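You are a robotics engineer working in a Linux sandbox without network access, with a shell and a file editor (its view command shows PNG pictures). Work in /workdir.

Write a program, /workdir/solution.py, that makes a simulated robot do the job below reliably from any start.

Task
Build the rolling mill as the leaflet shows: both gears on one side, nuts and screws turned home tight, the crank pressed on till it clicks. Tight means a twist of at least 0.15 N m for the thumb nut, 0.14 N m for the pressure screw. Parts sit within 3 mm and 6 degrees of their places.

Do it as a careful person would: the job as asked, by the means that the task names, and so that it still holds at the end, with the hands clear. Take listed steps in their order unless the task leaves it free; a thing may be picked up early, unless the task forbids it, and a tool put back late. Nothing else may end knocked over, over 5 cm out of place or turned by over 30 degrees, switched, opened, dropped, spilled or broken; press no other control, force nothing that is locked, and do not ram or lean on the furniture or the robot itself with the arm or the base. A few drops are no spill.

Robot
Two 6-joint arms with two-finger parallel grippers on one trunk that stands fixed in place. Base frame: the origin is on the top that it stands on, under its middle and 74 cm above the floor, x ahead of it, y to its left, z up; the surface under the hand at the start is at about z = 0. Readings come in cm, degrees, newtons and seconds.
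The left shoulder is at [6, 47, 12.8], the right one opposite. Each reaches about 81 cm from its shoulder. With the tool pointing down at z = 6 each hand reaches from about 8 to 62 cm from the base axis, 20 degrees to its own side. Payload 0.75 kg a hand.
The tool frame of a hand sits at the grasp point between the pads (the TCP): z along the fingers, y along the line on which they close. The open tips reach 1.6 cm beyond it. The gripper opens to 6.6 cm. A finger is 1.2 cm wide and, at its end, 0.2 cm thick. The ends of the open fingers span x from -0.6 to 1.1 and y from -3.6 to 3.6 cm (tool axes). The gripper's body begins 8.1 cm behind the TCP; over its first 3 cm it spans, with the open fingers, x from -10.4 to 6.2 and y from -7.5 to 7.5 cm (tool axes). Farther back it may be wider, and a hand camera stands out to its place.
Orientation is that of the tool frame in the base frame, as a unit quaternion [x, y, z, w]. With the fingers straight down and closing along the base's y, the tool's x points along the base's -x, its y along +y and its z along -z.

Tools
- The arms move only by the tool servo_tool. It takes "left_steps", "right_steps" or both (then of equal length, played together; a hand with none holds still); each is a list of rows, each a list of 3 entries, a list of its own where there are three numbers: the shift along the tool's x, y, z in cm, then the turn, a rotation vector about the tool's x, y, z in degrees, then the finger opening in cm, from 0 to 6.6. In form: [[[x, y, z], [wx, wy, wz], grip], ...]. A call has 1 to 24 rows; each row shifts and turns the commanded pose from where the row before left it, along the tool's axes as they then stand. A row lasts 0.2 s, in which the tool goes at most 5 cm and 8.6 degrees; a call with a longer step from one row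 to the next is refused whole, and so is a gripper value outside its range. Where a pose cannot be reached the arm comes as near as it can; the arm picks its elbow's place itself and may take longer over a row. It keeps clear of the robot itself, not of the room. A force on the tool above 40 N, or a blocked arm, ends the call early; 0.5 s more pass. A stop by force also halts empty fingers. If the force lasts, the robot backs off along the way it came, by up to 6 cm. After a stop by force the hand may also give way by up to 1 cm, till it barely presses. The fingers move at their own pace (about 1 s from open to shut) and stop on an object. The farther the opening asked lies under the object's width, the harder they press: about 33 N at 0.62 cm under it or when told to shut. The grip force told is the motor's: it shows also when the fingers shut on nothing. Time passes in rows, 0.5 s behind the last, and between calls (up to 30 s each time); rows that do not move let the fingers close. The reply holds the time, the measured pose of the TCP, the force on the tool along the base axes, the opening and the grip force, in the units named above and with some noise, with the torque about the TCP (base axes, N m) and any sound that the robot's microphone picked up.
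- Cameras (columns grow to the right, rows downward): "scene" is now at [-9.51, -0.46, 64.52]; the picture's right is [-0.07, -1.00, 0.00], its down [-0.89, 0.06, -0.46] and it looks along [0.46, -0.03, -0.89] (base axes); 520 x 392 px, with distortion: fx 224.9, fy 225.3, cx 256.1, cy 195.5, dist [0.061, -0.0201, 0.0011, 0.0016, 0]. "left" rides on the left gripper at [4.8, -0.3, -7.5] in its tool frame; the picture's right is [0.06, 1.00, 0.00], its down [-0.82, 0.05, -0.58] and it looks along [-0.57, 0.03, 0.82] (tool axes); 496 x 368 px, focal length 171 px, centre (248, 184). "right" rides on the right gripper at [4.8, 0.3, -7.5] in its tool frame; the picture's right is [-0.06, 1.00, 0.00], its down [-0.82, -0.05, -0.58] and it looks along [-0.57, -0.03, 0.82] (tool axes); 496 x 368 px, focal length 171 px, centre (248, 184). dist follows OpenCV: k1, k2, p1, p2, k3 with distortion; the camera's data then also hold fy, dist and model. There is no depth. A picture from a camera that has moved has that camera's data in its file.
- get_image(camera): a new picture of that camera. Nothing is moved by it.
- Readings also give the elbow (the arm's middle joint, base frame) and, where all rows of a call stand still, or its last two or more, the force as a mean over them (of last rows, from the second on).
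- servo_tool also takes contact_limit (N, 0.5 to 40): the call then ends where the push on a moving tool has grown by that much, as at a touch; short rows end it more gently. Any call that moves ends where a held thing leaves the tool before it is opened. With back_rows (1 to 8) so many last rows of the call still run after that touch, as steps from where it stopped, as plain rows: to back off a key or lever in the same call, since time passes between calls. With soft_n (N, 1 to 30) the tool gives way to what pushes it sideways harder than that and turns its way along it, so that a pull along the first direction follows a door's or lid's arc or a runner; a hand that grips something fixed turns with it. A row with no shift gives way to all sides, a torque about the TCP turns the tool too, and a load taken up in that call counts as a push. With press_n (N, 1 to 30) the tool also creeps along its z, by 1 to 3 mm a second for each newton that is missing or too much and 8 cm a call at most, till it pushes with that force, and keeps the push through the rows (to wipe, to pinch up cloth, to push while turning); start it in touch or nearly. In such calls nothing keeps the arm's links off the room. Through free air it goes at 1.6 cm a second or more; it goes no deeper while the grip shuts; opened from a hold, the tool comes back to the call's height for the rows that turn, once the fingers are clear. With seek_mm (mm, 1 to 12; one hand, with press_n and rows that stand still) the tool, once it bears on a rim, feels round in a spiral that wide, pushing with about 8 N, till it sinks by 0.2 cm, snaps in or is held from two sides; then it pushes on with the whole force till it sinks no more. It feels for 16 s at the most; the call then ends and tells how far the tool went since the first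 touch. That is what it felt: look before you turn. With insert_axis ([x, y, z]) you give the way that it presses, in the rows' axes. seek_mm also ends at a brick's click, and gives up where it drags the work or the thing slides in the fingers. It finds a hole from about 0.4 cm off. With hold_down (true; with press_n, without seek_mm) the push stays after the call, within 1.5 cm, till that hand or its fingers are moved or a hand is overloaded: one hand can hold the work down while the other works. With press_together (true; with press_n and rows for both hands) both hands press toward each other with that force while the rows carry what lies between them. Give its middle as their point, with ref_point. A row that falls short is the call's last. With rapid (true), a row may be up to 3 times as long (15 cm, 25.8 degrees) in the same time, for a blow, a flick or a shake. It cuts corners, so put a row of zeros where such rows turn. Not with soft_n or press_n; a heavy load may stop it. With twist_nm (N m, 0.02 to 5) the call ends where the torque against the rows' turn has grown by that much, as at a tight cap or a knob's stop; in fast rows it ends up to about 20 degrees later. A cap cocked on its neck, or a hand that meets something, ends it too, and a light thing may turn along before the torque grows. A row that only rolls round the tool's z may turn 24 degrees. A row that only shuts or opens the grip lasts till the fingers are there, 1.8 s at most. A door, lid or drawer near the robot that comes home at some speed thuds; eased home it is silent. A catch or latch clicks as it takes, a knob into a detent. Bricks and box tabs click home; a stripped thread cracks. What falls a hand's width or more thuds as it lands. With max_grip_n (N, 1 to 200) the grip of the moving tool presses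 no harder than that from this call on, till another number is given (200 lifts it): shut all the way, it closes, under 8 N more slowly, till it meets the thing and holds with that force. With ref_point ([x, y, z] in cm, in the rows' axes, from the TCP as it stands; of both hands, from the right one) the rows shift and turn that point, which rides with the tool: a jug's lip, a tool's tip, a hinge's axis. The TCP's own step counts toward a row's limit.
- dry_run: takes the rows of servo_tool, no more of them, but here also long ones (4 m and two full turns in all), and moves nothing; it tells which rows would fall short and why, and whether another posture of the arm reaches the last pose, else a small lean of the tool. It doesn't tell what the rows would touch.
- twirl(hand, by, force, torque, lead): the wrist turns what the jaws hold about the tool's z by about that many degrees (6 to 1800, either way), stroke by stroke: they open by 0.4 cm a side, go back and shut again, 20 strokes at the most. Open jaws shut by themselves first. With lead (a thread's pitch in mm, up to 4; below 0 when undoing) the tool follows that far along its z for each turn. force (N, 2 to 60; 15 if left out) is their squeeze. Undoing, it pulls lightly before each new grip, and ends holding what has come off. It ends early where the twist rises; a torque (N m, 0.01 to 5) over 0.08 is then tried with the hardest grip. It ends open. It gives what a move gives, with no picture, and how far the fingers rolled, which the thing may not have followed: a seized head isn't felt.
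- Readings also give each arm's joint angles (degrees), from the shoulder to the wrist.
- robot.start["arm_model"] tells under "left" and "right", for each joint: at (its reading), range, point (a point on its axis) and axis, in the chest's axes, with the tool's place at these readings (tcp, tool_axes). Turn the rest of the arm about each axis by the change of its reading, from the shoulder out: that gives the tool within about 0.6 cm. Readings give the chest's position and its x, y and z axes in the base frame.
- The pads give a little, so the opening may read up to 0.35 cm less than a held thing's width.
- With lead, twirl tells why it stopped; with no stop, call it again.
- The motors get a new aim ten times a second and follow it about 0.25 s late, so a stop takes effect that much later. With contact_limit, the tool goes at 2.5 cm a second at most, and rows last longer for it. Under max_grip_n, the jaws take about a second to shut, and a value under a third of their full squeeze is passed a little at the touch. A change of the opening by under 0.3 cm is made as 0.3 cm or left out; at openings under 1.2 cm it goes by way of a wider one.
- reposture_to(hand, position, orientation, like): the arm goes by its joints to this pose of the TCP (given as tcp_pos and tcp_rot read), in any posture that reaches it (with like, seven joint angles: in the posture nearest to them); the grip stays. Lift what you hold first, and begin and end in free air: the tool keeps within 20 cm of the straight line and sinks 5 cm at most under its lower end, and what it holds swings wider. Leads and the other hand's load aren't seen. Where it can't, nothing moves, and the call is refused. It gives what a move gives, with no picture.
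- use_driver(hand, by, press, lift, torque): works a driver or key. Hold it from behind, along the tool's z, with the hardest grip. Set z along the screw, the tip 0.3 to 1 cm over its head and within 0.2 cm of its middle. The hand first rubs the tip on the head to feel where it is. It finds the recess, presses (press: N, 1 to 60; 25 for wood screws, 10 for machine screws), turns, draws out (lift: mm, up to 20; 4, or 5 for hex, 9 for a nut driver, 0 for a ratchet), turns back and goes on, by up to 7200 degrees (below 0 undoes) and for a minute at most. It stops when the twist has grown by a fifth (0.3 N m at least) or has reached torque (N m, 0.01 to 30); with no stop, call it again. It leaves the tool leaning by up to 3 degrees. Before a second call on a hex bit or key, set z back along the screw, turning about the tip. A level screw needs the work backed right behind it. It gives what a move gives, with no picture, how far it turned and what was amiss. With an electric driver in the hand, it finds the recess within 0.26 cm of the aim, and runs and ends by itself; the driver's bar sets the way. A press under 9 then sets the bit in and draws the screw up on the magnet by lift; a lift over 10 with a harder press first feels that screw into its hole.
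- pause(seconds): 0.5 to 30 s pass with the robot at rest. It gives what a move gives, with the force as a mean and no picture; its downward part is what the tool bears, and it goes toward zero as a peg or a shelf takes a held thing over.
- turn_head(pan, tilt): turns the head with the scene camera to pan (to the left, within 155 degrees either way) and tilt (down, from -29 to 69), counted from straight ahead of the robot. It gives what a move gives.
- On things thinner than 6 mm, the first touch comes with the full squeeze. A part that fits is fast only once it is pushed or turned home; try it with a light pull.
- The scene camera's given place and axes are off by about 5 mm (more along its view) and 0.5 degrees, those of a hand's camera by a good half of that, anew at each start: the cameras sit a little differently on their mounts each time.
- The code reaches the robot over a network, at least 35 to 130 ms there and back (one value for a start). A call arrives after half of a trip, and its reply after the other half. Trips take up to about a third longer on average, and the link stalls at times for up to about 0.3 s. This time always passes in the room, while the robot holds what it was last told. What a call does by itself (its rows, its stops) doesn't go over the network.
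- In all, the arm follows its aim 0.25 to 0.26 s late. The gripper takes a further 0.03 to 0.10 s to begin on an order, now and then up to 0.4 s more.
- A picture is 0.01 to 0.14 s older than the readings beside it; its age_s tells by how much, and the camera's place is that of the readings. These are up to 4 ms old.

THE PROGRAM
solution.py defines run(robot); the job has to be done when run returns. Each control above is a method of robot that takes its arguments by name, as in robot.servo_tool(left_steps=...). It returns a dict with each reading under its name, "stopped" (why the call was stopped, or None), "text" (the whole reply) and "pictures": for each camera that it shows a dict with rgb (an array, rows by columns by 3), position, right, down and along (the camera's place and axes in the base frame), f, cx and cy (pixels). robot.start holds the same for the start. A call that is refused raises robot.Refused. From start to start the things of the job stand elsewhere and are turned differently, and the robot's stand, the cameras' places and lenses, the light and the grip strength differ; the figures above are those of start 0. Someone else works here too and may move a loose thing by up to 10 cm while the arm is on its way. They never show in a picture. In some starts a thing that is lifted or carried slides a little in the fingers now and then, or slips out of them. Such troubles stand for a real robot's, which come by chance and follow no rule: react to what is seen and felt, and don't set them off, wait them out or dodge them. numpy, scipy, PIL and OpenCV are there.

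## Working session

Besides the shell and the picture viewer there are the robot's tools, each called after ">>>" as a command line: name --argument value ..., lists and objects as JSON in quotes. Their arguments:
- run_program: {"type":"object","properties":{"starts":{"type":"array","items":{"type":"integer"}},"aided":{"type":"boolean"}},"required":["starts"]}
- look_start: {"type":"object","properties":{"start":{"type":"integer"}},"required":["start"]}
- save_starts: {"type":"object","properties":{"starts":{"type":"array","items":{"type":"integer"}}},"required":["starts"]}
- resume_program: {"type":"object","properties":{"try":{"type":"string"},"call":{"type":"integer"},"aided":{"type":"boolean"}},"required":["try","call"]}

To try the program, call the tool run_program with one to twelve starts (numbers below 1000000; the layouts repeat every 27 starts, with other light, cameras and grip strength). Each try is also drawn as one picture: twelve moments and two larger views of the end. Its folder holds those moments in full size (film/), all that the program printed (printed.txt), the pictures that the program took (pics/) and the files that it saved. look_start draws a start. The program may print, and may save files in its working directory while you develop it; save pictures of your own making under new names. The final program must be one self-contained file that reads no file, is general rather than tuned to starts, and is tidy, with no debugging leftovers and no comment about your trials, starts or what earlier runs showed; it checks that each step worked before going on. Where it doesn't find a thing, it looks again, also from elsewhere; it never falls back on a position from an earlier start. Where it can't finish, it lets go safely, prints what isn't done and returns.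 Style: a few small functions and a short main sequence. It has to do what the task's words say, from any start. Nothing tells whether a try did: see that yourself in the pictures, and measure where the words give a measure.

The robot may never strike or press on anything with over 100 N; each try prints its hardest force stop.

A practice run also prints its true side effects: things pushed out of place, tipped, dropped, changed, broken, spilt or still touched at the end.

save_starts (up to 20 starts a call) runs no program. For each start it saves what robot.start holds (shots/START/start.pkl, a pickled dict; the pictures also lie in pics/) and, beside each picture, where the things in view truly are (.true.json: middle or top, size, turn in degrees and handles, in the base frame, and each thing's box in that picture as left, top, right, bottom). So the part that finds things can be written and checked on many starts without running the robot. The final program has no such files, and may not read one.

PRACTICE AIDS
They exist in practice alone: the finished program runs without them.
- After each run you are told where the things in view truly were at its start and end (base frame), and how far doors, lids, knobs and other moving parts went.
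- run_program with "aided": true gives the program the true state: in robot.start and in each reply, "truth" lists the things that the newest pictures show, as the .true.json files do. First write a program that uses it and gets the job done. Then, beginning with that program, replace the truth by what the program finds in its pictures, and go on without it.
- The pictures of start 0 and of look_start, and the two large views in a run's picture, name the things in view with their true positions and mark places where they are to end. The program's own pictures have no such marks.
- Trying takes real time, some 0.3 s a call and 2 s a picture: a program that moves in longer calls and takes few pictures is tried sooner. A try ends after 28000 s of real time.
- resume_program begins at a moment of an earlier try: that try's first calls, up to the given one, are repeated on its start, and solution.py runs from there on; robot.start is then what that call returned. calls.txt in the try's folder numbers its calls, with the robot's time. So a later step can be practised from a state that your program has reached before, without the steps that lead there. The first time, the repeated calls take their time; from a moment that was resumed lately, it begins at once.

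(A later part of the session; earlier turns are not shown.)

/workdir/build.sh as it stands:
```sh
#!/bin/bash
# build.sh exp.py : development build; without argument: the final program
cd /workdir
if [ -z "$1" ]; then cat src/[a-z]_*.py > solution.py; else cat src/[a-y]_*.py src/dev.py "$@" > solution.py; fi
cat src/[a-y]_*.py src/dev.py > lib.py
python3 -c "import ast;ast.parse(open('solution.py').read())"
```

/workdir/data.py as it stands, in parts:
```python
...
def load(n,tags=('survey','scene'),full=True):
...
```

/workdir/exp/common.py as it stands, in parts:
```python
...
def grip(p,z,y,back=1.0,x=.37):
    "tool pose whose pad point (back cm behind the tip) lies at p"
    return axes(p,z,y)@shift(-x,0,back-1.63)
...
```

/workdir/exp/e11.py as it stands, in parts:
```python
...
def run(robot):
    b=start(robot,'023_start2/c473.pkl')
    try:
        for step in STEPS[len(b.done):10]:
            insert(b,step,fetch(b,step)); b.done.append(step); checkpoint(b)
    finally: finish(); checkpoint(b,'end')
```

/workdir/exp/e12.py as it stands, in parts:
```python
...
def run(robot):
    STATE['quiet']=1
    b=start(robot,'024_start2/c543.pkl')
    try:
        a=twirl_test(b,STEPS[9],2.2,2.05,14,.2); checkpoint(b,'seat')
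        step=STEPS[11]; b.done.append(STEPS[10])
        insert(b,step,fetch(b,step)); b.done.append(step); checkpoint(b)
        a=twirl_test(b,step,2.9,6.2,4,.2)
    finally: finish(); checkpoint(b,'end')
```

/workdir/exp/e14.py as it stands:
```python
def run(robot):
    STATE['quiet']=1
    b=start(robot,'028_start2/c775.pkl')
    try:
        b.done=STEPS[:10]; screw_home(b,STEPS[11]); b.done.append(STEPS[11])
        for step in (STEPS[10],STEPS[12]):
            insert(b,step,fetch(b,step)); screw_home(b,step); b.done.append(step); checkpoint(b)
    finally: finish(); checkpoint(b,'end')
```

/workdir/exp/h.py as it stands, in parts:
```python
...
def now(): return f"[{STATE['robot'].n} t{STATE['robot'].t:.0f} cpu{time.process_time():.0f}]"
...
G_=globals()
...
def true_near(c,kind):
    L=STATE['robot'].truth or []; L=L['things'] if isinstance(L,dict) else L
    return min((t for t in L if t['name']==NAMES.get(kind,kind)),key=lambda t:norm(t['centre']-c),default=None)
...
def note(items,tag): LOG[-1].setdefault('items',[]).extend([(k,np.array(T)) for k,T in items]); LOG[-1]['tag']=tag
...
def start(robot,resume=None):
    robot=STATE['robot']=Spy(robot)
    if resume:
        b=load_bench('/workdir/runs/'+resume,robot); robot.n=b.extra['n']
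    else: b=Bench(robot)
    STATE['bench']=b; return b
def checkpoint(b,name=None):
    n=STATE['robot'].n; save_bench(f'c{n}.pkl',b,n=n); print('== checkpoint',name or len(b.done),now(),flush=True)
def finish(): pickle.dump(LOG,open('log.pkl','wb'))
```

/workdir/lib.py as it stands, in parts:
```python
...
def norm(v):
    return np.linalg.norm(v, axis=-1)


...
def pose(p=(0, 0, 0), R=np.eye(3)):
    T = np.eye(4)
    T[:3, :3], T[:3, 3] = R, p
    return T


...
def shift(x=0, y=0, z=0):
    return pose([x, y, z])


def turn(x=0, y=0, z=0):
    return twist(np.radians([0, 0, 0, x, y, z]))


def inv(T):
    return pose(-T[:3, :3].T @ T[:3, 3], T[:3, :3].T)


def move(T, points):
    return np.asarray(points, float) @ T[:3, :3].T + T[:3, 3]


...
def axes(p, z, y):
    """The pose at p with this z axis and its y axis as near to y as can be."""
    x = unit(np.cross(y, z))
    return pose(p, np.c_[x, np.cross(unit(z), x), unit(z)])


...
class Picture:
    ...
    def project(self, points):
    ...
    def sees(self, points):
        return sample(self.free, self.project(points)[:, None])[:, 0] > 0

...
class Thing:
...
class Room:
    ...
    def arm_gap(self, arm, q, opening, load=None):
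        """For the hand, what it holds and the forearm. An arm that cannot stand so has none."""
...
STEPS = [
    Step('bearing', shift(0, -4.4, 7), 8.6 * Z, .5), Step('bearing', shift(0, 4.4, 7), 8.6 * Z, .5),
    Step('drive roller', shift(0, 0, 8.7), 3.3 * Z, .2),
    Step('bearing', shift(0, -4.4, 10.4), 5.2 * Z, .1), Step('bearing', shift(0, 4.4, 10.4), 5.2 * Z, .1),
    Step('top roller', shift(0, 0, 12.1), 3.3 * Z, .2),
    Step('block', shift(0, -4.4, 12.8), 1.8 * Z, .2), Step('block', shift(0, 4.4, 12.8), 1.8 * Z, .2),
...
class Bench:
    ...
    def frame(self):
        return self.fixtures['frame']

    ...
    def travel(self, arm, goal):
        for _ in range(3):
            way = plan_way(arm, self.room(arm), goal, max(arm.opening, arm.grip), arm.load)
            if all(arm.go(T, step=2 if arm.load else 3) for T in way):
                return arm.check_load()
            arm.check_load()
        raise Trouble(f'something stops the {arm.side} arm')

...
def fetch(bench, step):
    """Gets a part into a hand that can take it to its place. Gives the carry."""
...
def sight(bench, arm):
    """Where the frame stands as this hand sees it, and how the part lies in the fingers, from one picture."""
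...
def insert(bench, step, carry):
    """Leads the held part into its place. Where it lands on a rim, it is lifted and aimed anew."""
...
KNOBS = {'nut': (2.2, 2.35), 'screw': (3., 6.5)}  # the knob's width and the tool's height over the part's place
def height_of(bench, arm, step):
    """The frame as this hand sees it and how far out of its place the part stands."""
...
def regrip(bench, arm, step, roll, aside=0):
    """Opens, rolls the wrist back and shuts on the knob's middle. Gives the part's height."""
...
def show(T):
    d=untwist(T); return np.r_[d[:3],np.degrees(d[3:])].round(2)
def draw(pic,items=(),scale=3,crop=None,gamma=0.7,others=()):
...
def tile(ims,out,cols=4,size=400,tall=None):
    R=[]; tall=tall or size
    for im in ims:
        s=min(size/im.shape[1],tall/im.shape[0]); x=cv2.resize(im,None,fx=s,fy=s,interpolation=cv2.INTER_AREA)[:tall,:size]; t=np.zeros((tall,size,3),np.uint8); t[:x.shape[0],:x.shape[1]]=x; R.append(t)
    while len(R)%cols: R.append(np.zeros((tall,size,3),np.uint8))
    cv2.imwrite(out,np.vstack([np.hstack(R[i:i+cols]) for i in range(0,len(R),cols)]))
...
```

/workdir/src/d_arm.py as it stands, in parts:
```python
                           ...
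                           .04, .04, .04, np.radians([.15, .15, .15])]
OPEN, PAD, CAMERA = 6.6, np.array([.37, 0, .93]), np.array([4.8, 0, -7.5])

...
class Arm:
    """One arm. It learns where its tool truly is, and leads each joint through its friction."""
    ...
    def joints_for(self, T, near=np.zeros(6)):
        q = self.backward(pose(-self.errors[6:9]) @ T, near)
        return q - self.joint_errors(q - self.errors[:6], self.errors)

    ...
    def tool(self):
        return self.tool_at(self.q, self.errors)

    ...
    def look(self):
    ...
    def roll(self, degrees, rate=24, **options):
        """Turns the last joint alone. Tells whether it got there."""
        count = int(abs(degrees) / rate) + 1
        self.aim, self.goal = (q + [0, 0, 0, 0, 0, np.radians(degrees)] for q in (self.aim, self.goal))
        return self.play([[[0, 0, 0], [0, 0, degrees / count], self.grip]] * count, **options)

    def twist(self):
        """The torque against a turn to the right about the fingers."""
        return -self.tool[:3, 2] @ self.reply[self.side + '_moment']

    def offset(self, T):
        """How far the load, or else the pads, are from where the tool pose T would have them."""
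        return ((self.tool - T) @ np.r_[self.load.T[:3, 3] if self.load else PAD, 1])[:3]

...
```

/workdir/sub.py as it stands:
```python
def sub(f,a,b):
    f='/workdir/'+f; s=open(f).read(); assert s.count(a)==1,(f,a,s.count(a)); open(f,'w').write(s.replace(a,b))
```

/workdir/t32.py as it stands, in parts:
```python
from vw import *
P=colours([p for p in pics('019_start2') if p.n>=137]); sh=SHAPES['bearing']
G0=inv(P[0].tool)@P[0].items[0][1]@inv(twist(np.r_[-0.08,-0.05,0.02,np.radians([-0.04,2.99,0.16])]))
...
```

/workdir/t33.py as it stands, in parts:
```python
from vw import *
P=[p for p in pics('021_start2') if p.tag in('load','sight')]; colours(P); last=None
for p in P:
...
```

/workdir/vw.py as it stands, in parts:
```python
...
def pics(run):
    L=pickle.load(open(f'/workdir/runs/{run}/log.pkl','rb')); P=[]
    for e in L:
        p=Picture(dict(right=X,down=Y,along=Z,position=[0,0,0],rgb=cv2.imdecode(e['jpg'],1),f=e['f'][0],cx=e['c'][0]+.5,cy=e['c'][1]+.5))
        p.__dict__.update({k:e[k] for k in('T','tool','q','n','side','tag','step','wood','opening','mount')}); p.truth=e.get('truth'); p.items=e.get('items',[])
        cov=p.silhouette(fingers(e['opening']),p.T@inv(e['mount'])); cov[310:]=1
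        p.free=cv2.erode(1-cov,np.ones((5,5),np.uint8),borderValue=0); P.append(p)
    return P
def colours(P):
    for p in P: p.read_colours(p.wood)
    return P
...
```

```bash
cd /workdir; cat > exp/e15.py <<'E'
def run(robot):
    STATE['quiet']=1
    b=start(robot,'029_start2/c906.pkl'); b.done=STEPS[:10]; a=b.arms[0]; step=STEPS[10]
    def yaw(): return true_near(np.array([14.9,6.4,17.7]),'nut')['yaw']
    try:
        a.roll(-60-np.degrees(a.goal[5])); print('tool y',a.tool[:3,1])
        r0=-60
        for r in range(-170,170,10):
            T=a.tool@turn(z=r+60)
            if T[1,1]>.98: r0=r-8
        print('roll',r0)
        for up,aside,rate,deg in ((2.35,.37,10,25),(2.35,.37,24,40),(2.0,.37,1,0),(2.0,.37,10,25),(1.85,.37,1,0),(1.85,.1,1,0),(1.85,.37,10,25)):
            KNOBS['nut']=(2.2,up); regrip(b,a,step,r0,aside); print('TEST',up,aside,rate,deg,'yaw before',yaw()); s=a.twist()
            if deg: ok=a.roll(deg,rate,twist_nm=.35); print('   ',ok,round(a.twist()-s,3),a.opening)
            else:
                for k in range(10): a.roll(2); print(round(a.twist()-s,2),end=' ')
                print(a.opening)
        regrip(b,a,step,r0,0); print('yaw',yaw())
        r=a.note(b.robot.twirl(hand='left',by=30,force=40,torque=.4)); print(r['text'][:700]); a.aim=a.goal=a.q; a.grip=a.opening; a.look(); print('yaw',yaw())
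    finally: finish()
E
./build.sh exp/h.py exp/e15.py
```

```text
(no output)
```

>>> resume_program --try "029_start2" --call 906 --aided true

```text
start 2: the program ran to its end; ended at 1650 s after 88 calls; force stops 0; side effects: none; picture: runs/030_start2/film.png
truly, at the start (base frame, cm): bronze bearing middle [2.9, -12.8, 2.5], turned 92.0 degrees; bronze bearing middle [5.0, -23.0, 2.5], turned -90.0 degrees; bronze bearing middle [5.7, -32.9, 2.5], turned 96.0 degrees; bronze bearing middle [14.5, -13.7, 2.5], turned -52.0 degrees; pressure block middle [11.8, -23.0, 1.9], turned -90.0 degrees; pressure block middle [11.8, -29.8, 1.9], turned -90.0 degrees; drive roller middle [3.0, 25.7, 2.9], turned -84.0 degrees; top roller middle [9.6, 25.7, 2.9], turned -85.0 degrees; mill bridge middle [20.4, 31.4, 1.7], turned 37.0 degrees; thumb nut middle [24.8, -11.2, 0.7], turned 67.0 degrees; pressure screw middle [24.0, -15.8, 3.8], turned 90.0 degrees; thumb nut middle [17.9, -21.0, 1.5], turned 90.0 degrees; pressure screw middle [24.0, -22.2, 3.8], turned 90.0 degrees; mill crank middle [21.5, -29.2, 2.0], turned 0.0 degrees; mill frame middle [17.5, 2.0, 8.9], turned -90.0 degrees; rolling mill leaflet middle [45.5, -4.7, 13.3], turned -104.0 degrees
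truly, at the end (base frame, cm): bronze bearing middle [17.5, 6.4, 8.7], turned -90.0 degrees; bronze bearing middle [17.4, -2.4, 12.2], turned 90.0 degrees; bronze bearing middle [17.5, 6.4, 12.2], turned 90.0 degrees; bronze bearing middle [17.5, -2.4, 8.7], turned -90.0 degrees; pressure block middle [17.5, -2.4, 14.0], turned -90.0 degrees; pressure block middle [17.5, 6.4, 14.0], turned -90.0 degrees; drive roller middle [17.5, 1.8, 8.6], turned -81.0 degrees; top roller middle [17.5, 2.8, 12.0], turned -83.0 degrees; mill bridge middle [17.4, 1.9, 16.5], turned -90.0 degrees; thumb nut middle [20.1, -2.4, 17.7], turned 27.0 degrees; pressure screw middle [17.4, -2.5, 18.1], turned 105.0 degrees; thumb nut middle [14.9, 6.4, 17.7], turned 63.0 degrees; pressure screw middle [24.0, -22.2, 3.8], turned 90.0 degrees; mill crank middle [21.5, -29.2, 2.0], turned 0.0 degrees; mill frame middle [17.5, 2.0, 8.9], turned -90.0 degrees; roller board middle [11.4, 24.7, 1.6], turned -98.0 degrees
tool y [ 0.32  0.95 -0.  ]
roll -78
   height [910 t1549 cpu2] nut 0.17 m0.88 e0.64 F [-0.07  0.06  0.45] [14.9, 6.4, 17.7]
   aimed [913 t1556 cpu2] [-0.03  0.   -0.11]
TEST 2.35 0.37 10 25 yaw before 72.0
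    True 0.159 2.07
   height [918 t1561 cpu3] nut 0.11 m0.86 e0.58 F [-0.09  0.06  0.27] [14.9, 6.4, 17.7]
TEST 2.35 0.37 24 40 yaw before 68.0
    True 0.23 2.06
   height [923 t1566 cpu4] nut 0.09 m0.73 e0.55 F [-0.08  0.03  0.37] [14.9, 6.4, 17.7]
   aimed [925 t1571 cpu4] [0.03 0.06 0.03]
TEST 2.0 0.37 1 0 yaw before 67.0
0.11 0.09 0.13 0.21 0.25 0.31 0.34 0.34 0.37 0.29 2.07
   height [939 t1582 cpu5] nut 0.11 m0.77 e0.57 F [-0.09  0.08  0.31] [14.9, 6.4, 17.7]
TEST 2.0 0.37 10 25 yaw before 66.0
    True 0.242 2.07
   height [944 t1587 cpu6] nut 0.09 m0.78 e0.55 F [-0.09  0.02  0.17] [14.9, 6.4, 17.7]
TEST 1.85 0.37 1 0 yaw before 65.0
0.12 0.08 0.07 0.1 0.18 0.2 0.28 0.35 0.36 0.31 2.06
   height [958 t1600 cpu7] nut 0.08 m0.80 e0.59 F [-0.09  0.04  0.18] [14.9, 6.4, 17.7]
   aimed [961 t1606 cpu7] [ 0.02 -0.07  0.12]
TEST 1.85 0.1 1 0 yaw before 64.0
0.14 0.09 0.05 0.12 0.16 0.23 0.28 0.3 0.32 0.36 2.04
   height [975 t1617 cpu8] nut 0.09 m0.75 e0.57 F [-0.07  0.06  0.38] [14.9, 6.4, 17.7]
   aimed [982 t1631 cpu8] [ 0.09 -0.02  0.1 ]
TEST 1.85 0.37 10 25 yaw before 63.0
    True 0.269 2.07
   height [987 t1636 cpu9] nut 0.11 m0.83 e0.56 F [-0.08  0.07  0.29] [14.9, 6.4, 17.7]
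   aimed [991 t1644 cpu9] [ 0.05 -0.01 -0.1 ]
yaw 63.0
t: 1650.3
left_tcp_pos: [14.19, 6.41, 18.83]
left_tcp_rot: [0.255, 0.967, -0.015, -0.015]
left_force: [-0.5, 2.6, 0.6]
left_mean force: [-0.76, 1.78, 1.54]
left_moment: [0.13, 0.03, -0.01]
left_opening: 3.33
left_grip_force: 0.0
left_joint angles: [77.5, 10.4, 0.0, 84.3, 2.3, 84.6, 47.7]
left_elbow: [8.38, 35.99, 41.2]
right_tcp_pos: [27.12, -32.05, 24.49]
right_tcp_rot: [-0.332, 0.942, 0.048, -0.019]
right_force: [0.2, -0.2, -0.2]
right_mean force: [0.23, 0.31, 0.01]
right_moment: [0.03, -0.04, 0.02]
right_opening: 3.04
right_grip_force: 0.1
right_joint angles: [30.8, -18.4, 0.0, 106.1, 5.8, 93.3, -7.7]
right_elbow: [2.7, -49.0, 43.09]
chest position: [0.01, -0.01, 12.81]
chest axes: [[1.0,
yaw 63.0
```

```bash
cd /workdir; cut -c1-200 runs/030_start2/printed.txt
```

```text
tool y [ 0.32  0.95 -0.  ]
roll -78
   height [910 t1549 cpu2] nut 0.17 m0.88 e0.64 F [-0.07  0.06  0.45] [14.9, 6.4, 17.7]
   aimed [913 t1556 cpu2] [-0.03  0.   -0.11]
TEST 2.35 0.37 10 25 yaw before 72.0
    True 0.159 2.07
   height [918 t1561 cpu3] nut 0.11 m0.86 e0.58 F [-0.09  0.06  0.27] [14.9, 6.4, 17.7]
TEST 2.35 0.37 24 40 yaw before 68.0
    True 0.23 2.06
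   height [923 t1566 cpu4] nut 0.09 m0.73 e0.55 F [-0.08  0.03  0.37] [14.9, 6.4, 17.7]
   aimed [925 t1571 cpu4] [0.03 0.06 0.03]
TEST 2.0 0.37 1 0 yaw before 67.0
0.11 0.09 0.13 0.21 0.25 0.31 0.34 0.34 0.37 0.29 2.07
   height [939 t1582 cpu5] nut 0.11 m0.77 e0.57 F [-0.09  0.08  0.31] [14.9, 6.4, 17.7]
TEST 2.0 0.37 10 25 yaw before 66.0
    True 0.242 2.07
   height [944 t1587 cpu6] nut 0.09 m0.78 e0.55 F [-0.09  0.02  0.17] [14.9, 6.4, 17.7]
TEST 1.85 0.37 1 0 yaw before 65.0
0.12 0.08 0.07 0.1 0.18 0.2 0.28 0.35 0.36 0.31 2.06
   height [958 t1600 cpu7] nut 0.08 m0.80 e0.59 F [-0.09  0.04  0.18] [14.9, 6.4, 17.7]
   aimed [961 t1606 cpu7] [ 0.02 -0.07  0.12]
TEST 1.85 0.1 1 0 yaw before 64.0
0.14 0.09 0.05 0.12 0.16 0.23 0.28 0.3 0.32 0.36 2.04
   height [975 t1617 cpu8] nut 0.09 m0.75 e0.57 F [-0.07  0.06  0.38] [14.9, 6.4, 17.7]
   aimed [982 t1631 cpu8] [ 0.09 -0.02  0.1 ]
TEST 1.85 0.37 10 25 yaw before 63.0
    True 0.269 2.07
   height [987 t1636 cpu9] nut 0.11 m0.83 e0.56 F [-0.08  0.07  0.29] [14.9, 6.4, 17.7]
   aimed [991 t1644 cpu9] [ 0.05 -0.01 -0.1 ]
yaw 63.0
t: 1650.3
left_tcp_pos: [14.19, 6.41, 18.83]
left_tcp_rot: [0.255, 0.967, -0.015, -0.015]
left_force: [-0.5, 2.6, 0.6]
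left_mean force: [-0.76, 1.78, 1.54]
left_moment: [0.13, 0.03, -0.01]
left_opening: 3.33
left_grip_force: 0.0
left_joint angles: [77.5, 10.4, 0.0, 84.3, 2.3, 84.6, 47.7]
left_elbow: [8.38, 35.99, 41.2]
right_tcp_pos: [27.12, -32.05, 24.49]
right_tcp_rot: [-0.332, 0.942, 0.048, -0.019]
right_force: [0.2, -0.2, -0.2]
right_mean force: [0.23, 0.31, 0.01]
right_moment: [0.03, -0.04, 0.02]
right_opening: 3.04
right_grip_force: 0.1
right_joint angles: [30.8, -18.4, 0.0, 106.1, 5.8, 93.3, -7.7]
right_elbow: [2.7, -49.0, 43.09]
chest position: [0.01, -0.01, 12.81]
chest axes: [[1.0,
yaw 63.0
```

```bash
cd /workdir; cat > exp/e16.py <<'E'
def run(robot):
    b=start(robot,'029_start2/c992.pkl'); step=STEPS[13]
    try:
        carry=fetch(b,step); print('goal',show(inv(b.frame.T)@carry.end.T),'tool',show(carry.end.T@carry.grip.G),carry.grip.width); checkpoint(b,'held')
        old=Arm.go
        def go(a,*p,**k):
            r=old(a,*p,**k)
            if a.load and k.get('free') is False: print('     go',now(),r,show(inv(STATE['F'])@a.tool@a.load.T),'cmd',(inv(STATE['F'])@p[-1]@a.load.T)[:3,3],a.reply['right_force'])
            return r
        Arm.go=go
        lg=G_['let_go']
        def let_go(b,a,*x):
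            sight(b,a); checkpoint(b,'on'); lg(b,a,*x)
        G_['let_go']=let_go
        insert(b,step,carry); height_of(b,carry.arm,step)
    finally: finish(); checkpoint(b,'end')
E
./build.sh exp/h.py exp/e16.py
```

```text
(no output)
```

>>> resume_program --try "029_start2" --call 992 --aided true

```text
start 2: the program ran to its end; ended at 1753 s after 32 calls; force stops 0; side effects: none; picture: runs/031_start2/film.png
truly, at the start (base frame, cm): bronze bearing middle [2.9, -12.8, 2.5], turned 92.0 degrees; bronze bearing middle [5.0, -23.0, 2.5], turned -90.0 degrees; bronze bearing middle [5.7, -32.9, 2.5], turned 96.0 degrees; bronze bearing middle [14.5, -13.7, 2.5], turned -52.0 degrees; pressure block middle [11.8, -23.0, 1.9], turned -90.0 degrees; pressure block middle [11.8, -29.8, 1.9], turned -90.0 degrees; drive roller middle [3.0, 25.7, 2.9], turned -84.0 degrees; top roller middle [9.6, 25.7, 2.9], turned -85.0 degrees; mill bridge middle [20.4, 31.4, 1.7], turned 37.0 degrees; thumb nut middle [24.8, -11.2, 0.7], turned 67.0 degrees; pressure screw middle [24.0, -15.8, 3.8], turned 90.0 degrees; thumb nut middle [17.9, -21.0, 1.5], turned 90.0 degrees; pressure screw middle [24.0, -22.2, 3.8], turned 90.0 degrees; mill crank middle [21.5, -29.2, 2.0], turned 0.0 degrees; mill frame middle [17.5, 2.0, 8.9], turned -90.0 degrees; rolling mill leaflet middle [45.5, -4.7, 13.3], turned -104.0 degrees
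truly, at the end (base frame, cm): bronze bearing middle [17.5, 6.5, 8.7], turned -90.0 degrees; bronze bearing middle [17.5, 6.5, 12.2], turned 90.0 degrees; pressure block middle [17.5, -2.4, 14.0], turned -90.0 degrees; pressure block middle [17.5, 6.4, 14.0], turned -90.0 degrees; drive roller middle [17.5, 1.9, 8.6], turned 180.0 degrees; top roller middle [17.5, 2.8, 12.0], turned -110.0 degrees; mill bridge middle [17.4, 1.9, 16.5], turned -90.0 degrees; thumb nut middle [20.1, -2.4, 17.7], turned 27.0 degrees; pressure screw middle [17.4, -2.5, 18.1], turned 105.0 degrees; thumb nut middle [14.9, 6.4, 17.7], turned 72.0 degrees; pressure screw middle [17.4, 6.3, 18.1], turned 119.0 degrees; mill crank middle [18.3, -8.0, 5.1], turned 42.0 degrees; mill frame middle [17.5, 2.0, 8.9], turned -90.0 degrees; fittings board middle [14.5, -23.0, 1.5], turned -90.0 degrees; rolling mill leaflet middle [45.5, -4.7, 13.3], turned -104.0 degrees; roller board middle [11.4, 24.7, 1.6], turned -98.0 degrees
  examined [1000 t1717 cpu5] right crank [ 21.49 -29.3    2.03] up [ 0.  1. -0.] 0.69 3
  pick [1000 t1717 cpu6] right crank lean 10>10 cost 1.9 to [17.47 -4.49  8.7 ]
   load [1010 t1735 cpu7] moved [ 0.08  0.13 -0.11  0.34 -0.08 -0.53] est [ 21.49 -29.27   6.16] tilt 90.2 TRUE [21.5, -29.2, 6.1] 90 -1.0
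   picked [1010 t1735 cpu7] 2.3 vs plan [ 0.08  0.13 -0.1   0.12 -0.08 -0.53]
goal [ 0.  -6.5  8.7 90.   0.   0. ] tool [  23.47   -7.79    9.68 -122.05  122.05   10.68] 2.34
== checkpoint held [1010 t1735 cpu7]
   load [1014 t1741 cpu8] moved [-0.   -0.    0.01 -0.5   0.03 -0.09] est [ 20.39 -10.39   8.78] tilt 89.5 TRUE [20.5, -10.3, 8.7] 90 0.0
   sight [1014 t1741 cpu9] top [-0.11 -0.09  0.01 -0.01  0.05  0.37]
   aimed [1016 t1745 cpu9] [-0.01 -0.07  0.01]
     go [1017 t1746 cpu9] True [ 0.04 -7.55  8.64 90.14  0.03  0.07] cmd [-0.   -7.55  8.7 ] [-2.5, -4.6, -2.9]
     go [1018 t1747 cpu9] True [ 0.01 -6.93  8.65 90.1  -0.07  0.13] cmd [-0.  -6.9  8.7] [-3.2, -4.9, -2.2]
     go [1019 t1748 cpu9] True [-0.06 -6.41  8.65 90.15 -0.27 -0.09] cmd [-0.  -6.4  8.7] [-1.7, -6.1, -2.4]
   load [1020 t1748 cpu9] moved [-0.    0.01  0.01 -0.11  0.06 -0.13] est [20.35 -8.2   8.7 ] tilt 90.2 TRUE [20.5, -8.2, 8.6] 90 0.0
   sight [1020 t1748 cpu10] top [-0.09 -0.07  0.03 -0.01  0.09  0.6 ]
== checkpoint on [1020 t1748 cpu10]
   let go [1020 t1748 cpu10] [-0.11 -6.43  8.64 90.03 -0.32 -0.3 ] [-1.7, -6.1, -2.4]
   sight [1024 t1753 cpu11] top [-0.11  0.07  0.02  0.    0.05  0.14]
   height [1024 t1753 cpu11] crank 1.28 m0.21 e-0.01 F [-0.12  0.07  0.14] [18.3, -8.0, 5.1]
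== checkpoint end [1024 t1753 cpu11]
```

```bash
cd /workdir; python3 vw.py 031_start2 1000 1030 full
```

```text
[1000, 1003, 1010, 1014, 1020, 1024]
```

View /workdir/v/a.png

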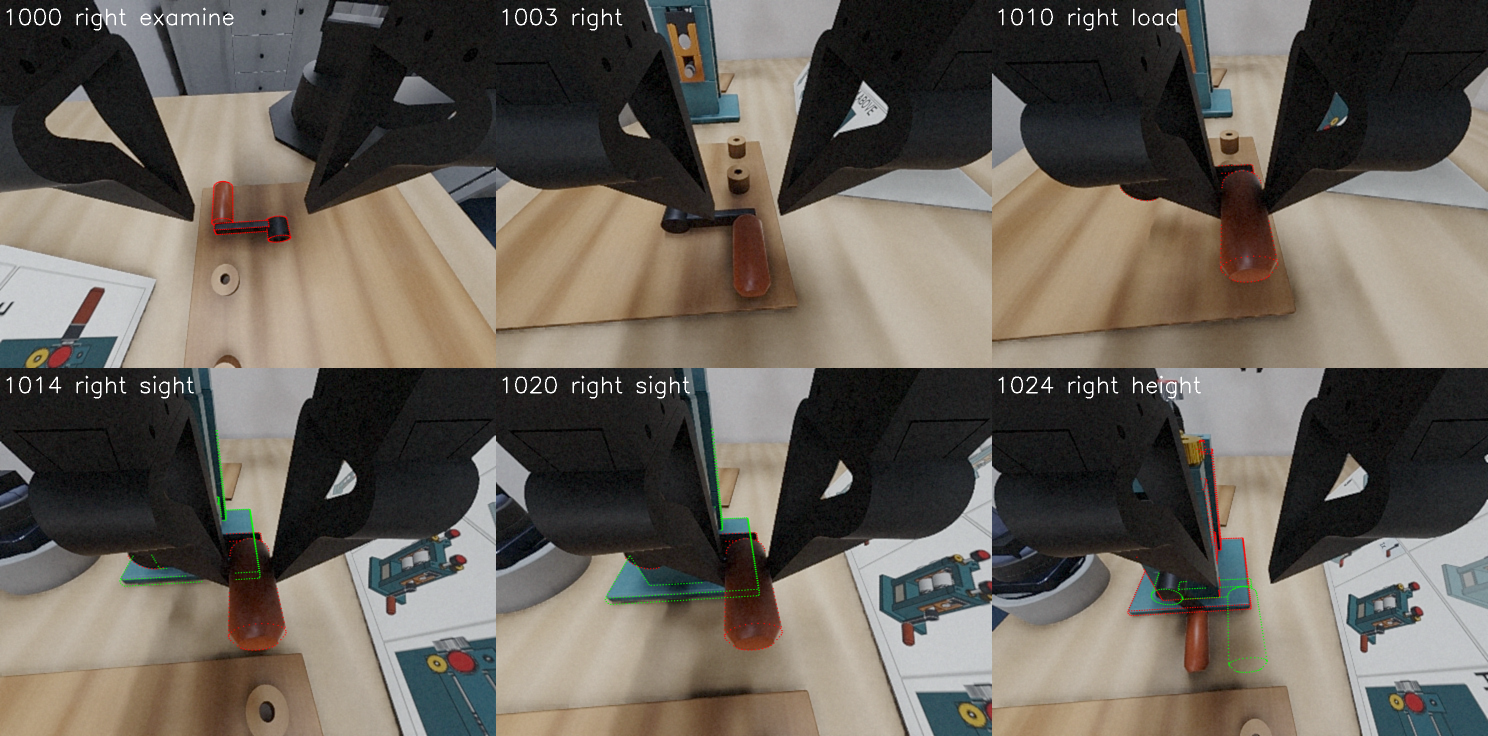

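View /workdir/runs/031_start2/film.png

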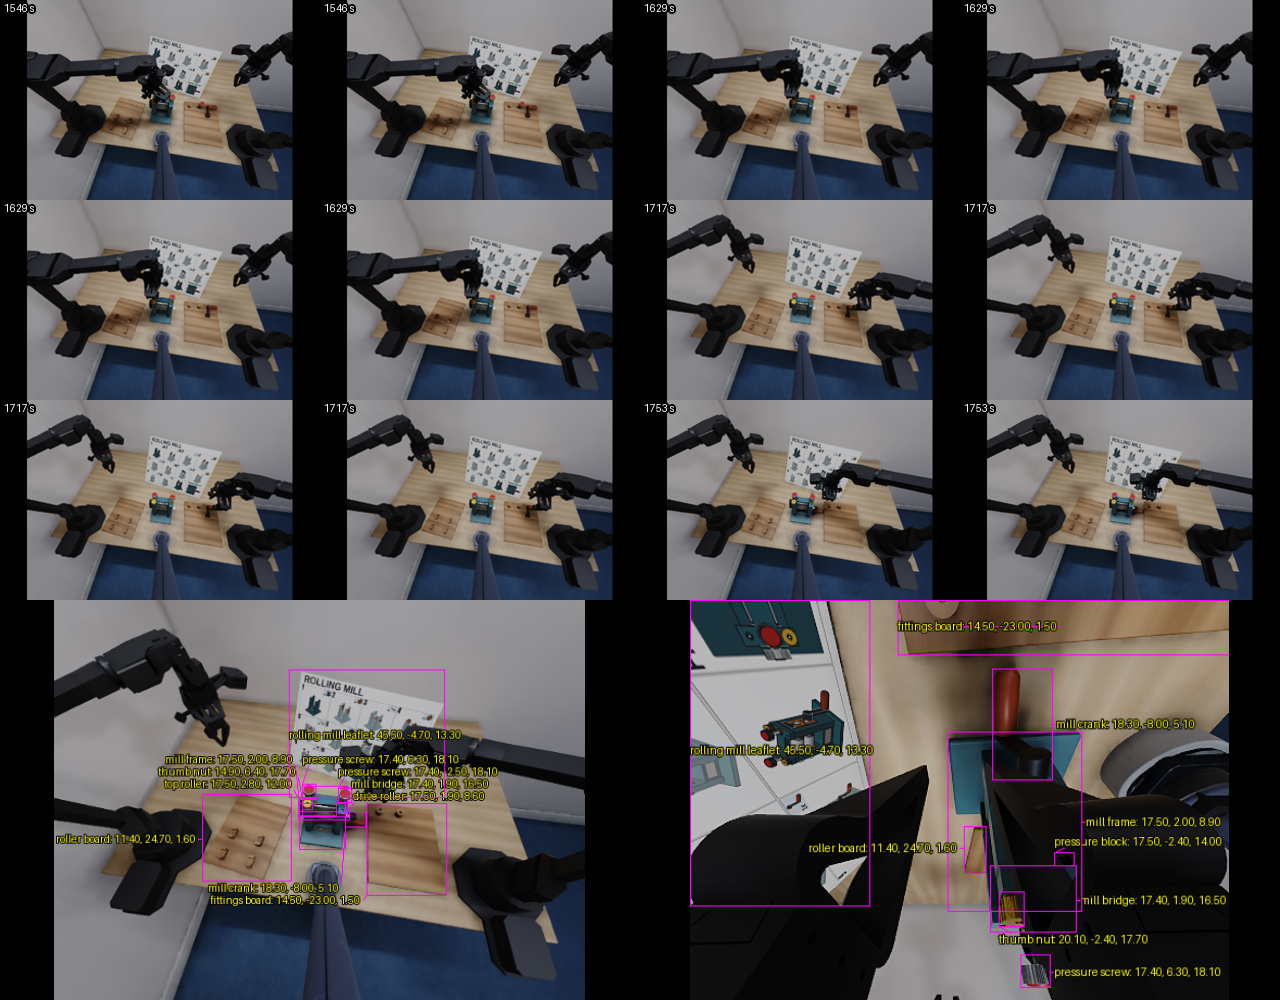

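```bash
cd /workdir; python3 - <<'E'
from vw import *
P=colours(pics('031_start2'))
for p in P:
    L=p.truth; L=L['things'] if isinstance(L,dict) else L
    print(p.n,[t for t in L if t['name'] in('mill crank','drive roller')])
p=P[-1]
ims=[draw(p,[],8,(270,60,350,200)),draw(P[2],[],8,(190,110,290,200)),draw(P[1],[],6,(150,60,350,220)),draw(P[0],[],6,(150,60,350,220))]
tile(ims,'v/a.png',4,380,600)
E
cat runs/031_start2/calls.txt | tail -18 | cut -c1-200
```

```text
995 [{'name': 'drive roller', 'centre': [17.5, 1.8, 8.6], 'size': [3.4, 3.4, 14.9], 'yaw': -81.0, 'tilt': 90, 'foot_top_z': [6.9, 10.3]}, {'name': 'mill crank', 'centre': [21.5, -29.2, 2.0], 'size': [8.4, 2.4, 7.3], 'yaw': 0.0, 'tilt': 90, 'foot_top_z': [0.8, 3.2]}]
997 [{'name': 'drive roller', 'centre': [17.5, 1.8, 8.6], 'size': [3.4, 3.4, 14.9], 'yaw': -81.0, 'tilt': 90, 'foot_top_z': [6.9, 10.3]}, {'name': 'mill crank', 'centre': [21.5, -29.2, 2.0], 'size': [8.4, 2.4, 7.3], 'yaw': 0.0, 'tilt': 90, 'foot_top_z': [0.8, 3.2]}]
1000 [{'name': 'drive roller', 'centre': [17.5, 1.8, 8.6], 'size': [3.4, 3.4, 14.9], 'yaw': -81.0, 'tilt': 90, 'foot_top_z': [6.9, 10.3]}, {'name': 'mill crank', 'centre': [21.5, -29.2, 2.0], 'size': [8.4, 2.4, 7.3], 'yaw': 0.0, 'tilt': 90, 'foot_top_z': [0.8, 3.2]}]
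1003 [{'name': 'drive roller', 'centre': [17.5, 1.8, 8.6], 'size': [3.4, 3.4, 14.9], 'yaw': -81.0, 'tilt': 90, 'foot_top_z': [6.9, 10.3]}, {'name': 'mill crank', 'centre': [21.5, -29.2, 2.0], 'size': [8.4, 2.4, 7.3], 'yaw': 0.0, 'tilt': 90, 'foot_top_z': [0.8, 3.2]}]
1010 [{'name': 'drive roller', 'centre': [17.5, 1.8, 8.6], 'size': [3.4, 3.4, 14.9], 'yaw': -81.0, 'tilt': 90, 'foot_top_z': [6.9, 10.3]}, {'name': 'mill crank', 'centre': [21.5, -29.2, 6.1], 'size': [8.4, 2.4, 7.3], 'yaw': -1.0, 'tilt': 90, 'foot_top_z': [4.9, 7.4]}]
1014 [{'name': 'drive roller', 'centre': [17.5, 1.8, 8.6], 'size': [3.4, 3.4, 14.9], 'yaw': -81.0, 'tilt': 90, 'foot_top_z': [6.9, 10.3]}, {'name': 'mill crank', 'centre': [20.5, -10.3, 8.7], 'size': [8.4, 2.4, 7.3], 'yaw': 0.0, 'tilt': 90, 'foot_top_z': [7.4, 10.0]}]
1020 [{'name': 'drive roller', 'centre': [17.5, 1.8, 8.6], 'size': [3.4, 3.4, 14.9], 'yaw': -1.0, 'tilt': 90, 'foot_top_z': [6.9, 10.3]}, {'name': 'mill crank', 'centre': [20.5, -8.2, 8.6], 'size': [8.4, 2.4, 7.3], 'yaw': 0.0, 'tilt': 90, 'foot_top_z': [7.3, 9.9]}]
1024 [{'name': 'drive roller', 'centre': [17.5, 1.9, 8.6], 'size': [3.4, 3.4, 14.9], 'yaw': 180.0, 'tilt': 90, 'foot_top_z': [6.4, 10.8]}, {'name': 'mill crank', 'centre': [18.3, -8.0, 5.1], 'size': [8.4, 2.4, 7.3], 'yaw': 42.0, 'tilt': 100, 'foot_top_z': [0.2, 10.0]}]
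1007 1732.8 s servo_tool
1008 1734.0 s servo_tool
1009 1735.2 s servo_tool
1010 1735.3 s get_image
1011 1737.0 s servo_tool
1012 1739.4 s servo_tool
1013 1740.7 s servo_tool
1014 1740.8 s get_image
1015 1743.5 s servo_tool
1016 1745.3 s servo_tool
1017 1746.3 s servo_tool
1018 1747.3 s servo_tool
1019 1748.1 s servo_tool
1020 1748.2 s get_image
1021 1750.5 s servo_tool
1022 1751.7 s servo_tool
1023 1752.9 s servo_tool
1024 1753.0 s get_image
```

View /workdir/v/a.png

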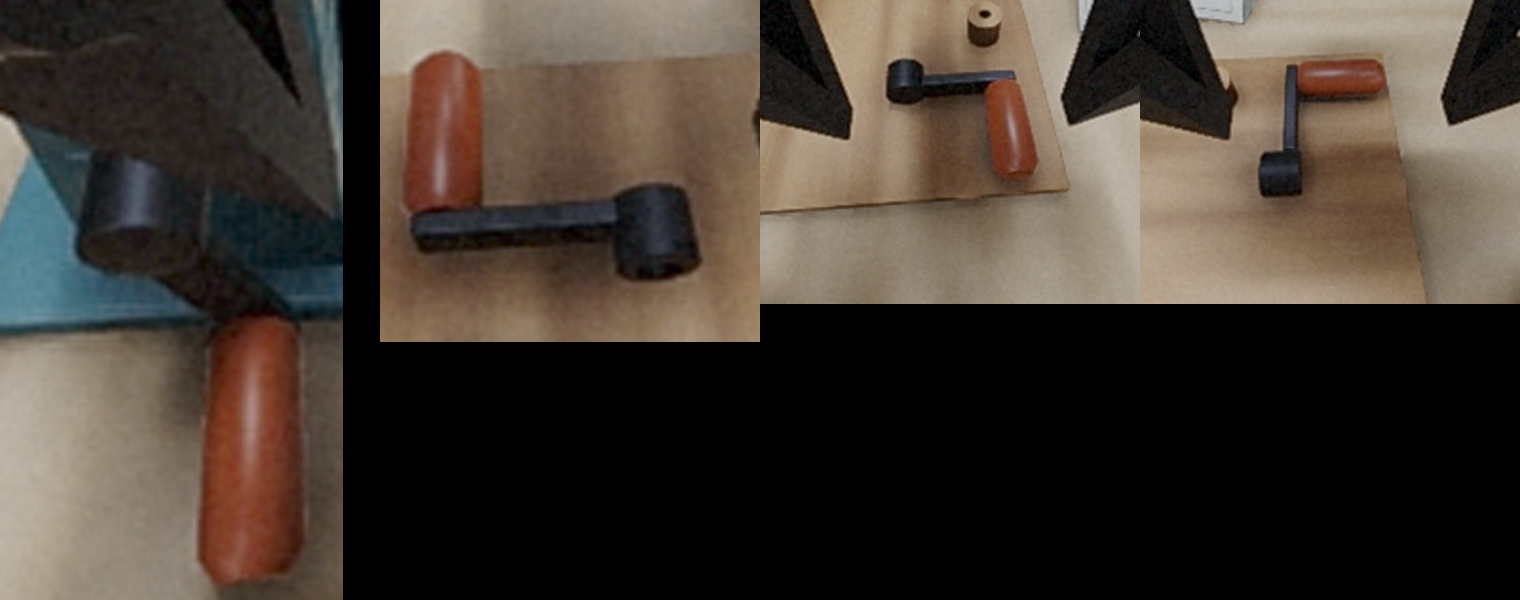

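```bash
cd /workdir; cat > t37.py <<'E'
from vw import *
import glob,json
ims=[]
for run in ('021_start2','023_start2','024_start2','028_start2','029_start2','031_start2','020_start2','019_start2'):
    try: P=pics(run)
    except Exception as e: print(run,e); continue
    for p in P:
        L=p.truth or []; L=L['things'] if isinstance(L,dict) else L
        for t in L:
            if t['name']=='drive roller':
                c=np.array(t['centre'])+[0,-7,0]; d=norm(c-p.T[:3,3])
                if d<19 and p.sees(c[None]+[[0,0,0],[0,-1,0]]).all() and p.T[1,3]<c[1]+2:
                    u=p.project(c[None])[0]; r=171/d*2.2
                    im=draw(p,[],12,np.r_[u-r,u+r].clip(0)).copy(); cv2.putText(im,f'{run[:3]} {p.n} {d:.0f}',(5,30),0,1,(255,255,255),2); ims.append((d,im))
ims.sort(key=lambda x:x[0]); print(len(ims)); tile([i for _,i in ims[:15]],'v/a.png',5,300)
for n in range(27):
    for t in json.load(open(glob.glob(f'shots/{n}/pics/*scene.true.json')[0])):
        if isinstance(t,dict) and 'roller' in t['name'] and 'board' not in t['name']: print(n,t['name'][:3],t['centre'],t['yaw'],t['tilt'],t['foot_top_z'],end=' | ')
    print()
E
python3 t37.py
```

```text
4
```

View /workdir/v/a.png

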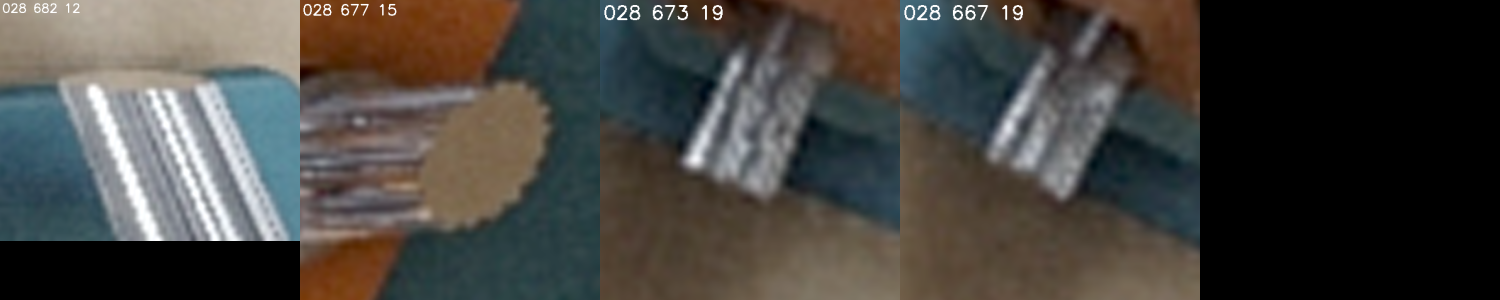

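```bash
cd /workdir; cat >> src/i_fasten.py <<'E'


def set_fingertips(bench, arm, point, way):
    """Brings the shut fingertips up to a point, leaning so as to push along `way`. Gives that pose."""
    poses = [axes(point - .6 * way, slope * way - Z, side * np.cross(way, Z)) @ pose(-TIP)
             for slope in (.7, 1, .5) for side in (1, -1)]
    room = bench.room(arm)
    tool = max(poses, key=lambda T: min(1.5, room.arm_gap(arm, arm.joints_for(pose(-2 * way) @ T), 0)))
    arm.grip = 0
    bench.travel(arm, pose(-2.5 * way) @ tool)
    arm.go(pose(-1 * way) @ tool, step=.7)
    arm.go(pose(-.3 * way) @ tool, step=.4)
    return tool


def press_home(bench, step):
    """The right hand presses the crank's hub while the left hand backs the gear at the shaft's other end."""
    (left, right), frame = bench.arms, bench.frame.T
    ways = {left: -frame[:3, 1], right: frame[:3, 1]}
    tools = {arm: set_fingertips(bench, arm, move(frame, (0, y, 8.65)), ways[arm]) for arm, y in ((left, 7.3), (right, -8.7))}
    depths = {left: 0, right: 0}
    for _ in range(70):
        arm = left if left.offset(tools[left]) @ ways[left] < 0 else right
        depths[arm] += .15
        arrived = arm.go(pose(depths[arm] * ways[arm]) @ tools[arm], free=False)
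        print('   press', arm.side, round(depths[arm], 2), arm.offset(tools[arm]), arm.reply['left_force'], arm.reply['right_force'])
        if 'click' in arm.reply['text'] or not arrived or np.dot(arm.reply['right_force'], ways[right]) < -36:
            break
    for back in (0, .5, 3):
        for arm in bench.arms:
            arm.go(pose((depths[arm] / 2 * (not back) - back) * ways[arm]) @ tools[arm], step=.7, free=False)
E
python3 - <<'E'
from sub import sub
sub('src/d_arm.py',"OPEN, PAD, CAMERA = 6.6, np.array([.37, 0, .93]), np.array([4.8, 0, -7.5])","OPEN = 6.6\nPAD, TIP, CAMERA = np.array([[.37, 0, .93], [.37, 0, 1.63], [4.8, 0, -7.5]])  # in the tool's axes")
E
cat > exp/e17.py <<'E'
def run(robot):
    b=start(robot,'031_start2/c1024.pkl'); step=STEPS[13]
    try:
        b.loose.append(Thing('crank',b.frame.T@shift(0,-.4,0)@step.place@turn(z=-90)))
        press_home(b,step)
        for a in b.arms: a.grip=OPEN; a.go(shift(z=5)@a.tool); a.look()
        print(true_near(np.array([17.5,-8,6]),'crank'),true_near(np.array([17.5,0,6]),'frame'))
    finally: finish(); checkpoint(b,'end')
E
./build.sh exp/h.py exp/e17.py
```

```text
(no output)
```

>>> resume_program --try "031_start2" --call 1024 --aided true

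```text
start 2: the program ran to its end; ended at 1796 s after 36 calls; force stops 0; side effects: none; picture: runs/032_start2/film.png
truly, at the start (base frame, cm): bronze bearing middle [2.9, -12.8, 2.5], turned 92.0 degrees; bronze bearing middle [5.0, -23.0, 2.5], turned -90.0 degrees; bronze bearing middle [5.7, -32.9, 2.5], turned 96.0 degrees; bronze bearing middle [14.5, -13.7, 2.5], turned -52.0 degrees; pressure block middle [11.8, -23.0, 1.9], turned -90.0 degrees; pressure block middle [11.8, -29.8, 1.9], turned -90.0 degrees; drive roller middle [3.0, 25.7, 2.9], turned -84.0 degrees; top roller middle [9.6, 25.7, 2.9], turned -85.0 degrees; mill bridge middle [20.4, 31.4, 1.7], turned 37.0 degrees; thumb nut middle [24.8, -11.2, 0.7], turned 67.0 degrees; pressure screw middle [24.0, -15.8, 3.8], turned 90.0 degrees; thumb nut middle [17.9, -21.0, 1.5], turned 90.0 degrees; pressure screw middle [24.0, -22.2, 3.8], turned 90.0 degrees; mill crank middle [21.5, -29.2, 2.0], turned 0.0 degrees; mill frame middle [17.5, 2.0, 8.9], turned -90.0 degrees; rolling mill leaflet middle [45.5, -4.7, 13.3], turned -104.0 degrees
truly, at the end (base frame, cm): bronze bearing middle [17.5, -2.4, 12.2], turned 90.0 degrees; bronze bearing middle [17.5, 6.5, 12.2], turned 90.0 degrees; bronze bearing middle [17.4, -2.3, 8.7], turned -90.0 degrees; pressure block middle [17.5, -2.3, 14.0], turned -90.0 degrees; pressure block middle [17.5, 6.5, 14.0], turned -90.0 degrees; drive roller middle [17.5, 1.9, 8.6], turned 180.0 degrees; top roller middle [17.5, 2.9, 12.0], turned -179.0 degrees; mill bridge middle [17.4, 2.0, 16.5], turned -90.0 degrees; pressure screw middle [17.4, -2.4, 18.1], turned 105.0 degrees; thumb nut middle [14.9, 6.4, 17.7], turned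 72.0 degrees; pressure screw middle [17.4, 6.4, 18.1], turned 119.0 degrees; mill crank middle [17.5, -7.7, 5.6], turned 0.0 degrees; mill frame middle [17.5, 2.0, 8.9], turned -90.0 degrees; fittings board middle [14.5, -23.0, 1.5], turned -90.0 degrees; roller board middle [11.4, 24.7, 1.6], turned -98.0 degrees; rolling mill leaflet middle [45.5, -4.7, 13.3], turned -104.0 degrees
   press right 0.15 [ 0.06 -0.19 -0.32] [-0.1, 2.8, 1.0] [-2.8, -7.3, -0.3]
   press right 0.3 [ 0.05 -0.15 -0.39] [0.0, 2.8, 1.5] [-1.7, -7.9, -1.7]
   press right 0.45 [ 0.13  0.08 -0.31] [-0.6, 2.8, 1.6] [-2.0, -7.5, -1.3]
   press right 0.6 [ 0.16  0.21 -0.3 ] [0.9, 3.5, 1.3] [-1.8, -8.1, -1.0]
   press right 0.75 [-0.01  0.56 -0.1 ] [-0.3, 1.5, 1.2] [-0.6, -5.5, 0.2]
   press right 0.9 [ 0.01  0.63 -0.18] [-0.5, 2.1, 0.8] [-1.2, -7.2, -0.4]
   press right 1.05 [ 0.07  0.64 -0.3 ] [-0.6, 2.4, 0.4] [-2.4, -9.9, -0.2]
   press right 1.2 [ 0.12  0.65 -0.45] [1.1, 2.3, 0.7] [-2.5, -13.8, -0.5]
   press right 1.35 [ 0.14  0.65 -0.53] [0.0, 2.3, 1.2] [-2.4, -15.7, -0.7]
   press right 1.5 [ 0.21  0.68 -0.73] [0.1, 2.4, 1.9] [-2.3, -17.3, -0.8]
   press right 1.65 [ 0.29  0.69 -0.88] [0.0, 1.8, 1.0] [-2.5, -18.8, -0.3]
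   press right 1.8 [ 0.35  0.69 -0.9 ] [0.4, 2.4, -0.1] [-3.0, -19.5, -0.7]
   press right 1.95 [ 0.48  0.69 -1.07] [-0.5, 1.8, 1.0] [-3.7, -22.2, -0.7]
   ! [1045 t1782 cpu1] servo_tool None heard: snap
   press right 2.1 [ 0.55  0.78 -1.19] [-0.2, 3.0, 0.5] [-3.0, -22.8, -0.6]
   press right 2.25 [ 0.79  1.   -1.27] [-0.9, 4.2, -0.6] [-0.5, -20.5, -2.1]
   press right 2.4 [ 0.84  1.01 -1.3 ] [-0.5, 2.4, 0.3] [-1.7, -22.1, -2.1]
   press right 2.55 [ 0.85  1.02 -1.27] [-0.9, 2.3, -0.7] [-1.9, -25.4, -1.0]
   press right 2.7 [ 0.85  1.03 -1.27] [0.0, 2.4, 0.0] [-1.6, -29.5, 0.6]
   press right 2.85 [ 0.86  1.04 -1.29] [0.2, 3.2, 0.4] [-5.0, -36.5, 5.2]
{'name': 'mill crank', 'centre': [17.5, -7.7, 5.6], 'size': [8.4, 2.4, 7.3], 'yaw': 0.0, 'tilt': 90, 'foot_top_z': [1.3, 9.9]} {'name': 'mill frame', 'centre': [17.5, 2.0, 8.9], 'size': [13.2, 15.0, 17.8], 'yaw': -90.0, 'tilt': 0, 'foot_top_z': [0.0, 17.8]}
== checkpoint end [1060 t1795 cpu2]
```

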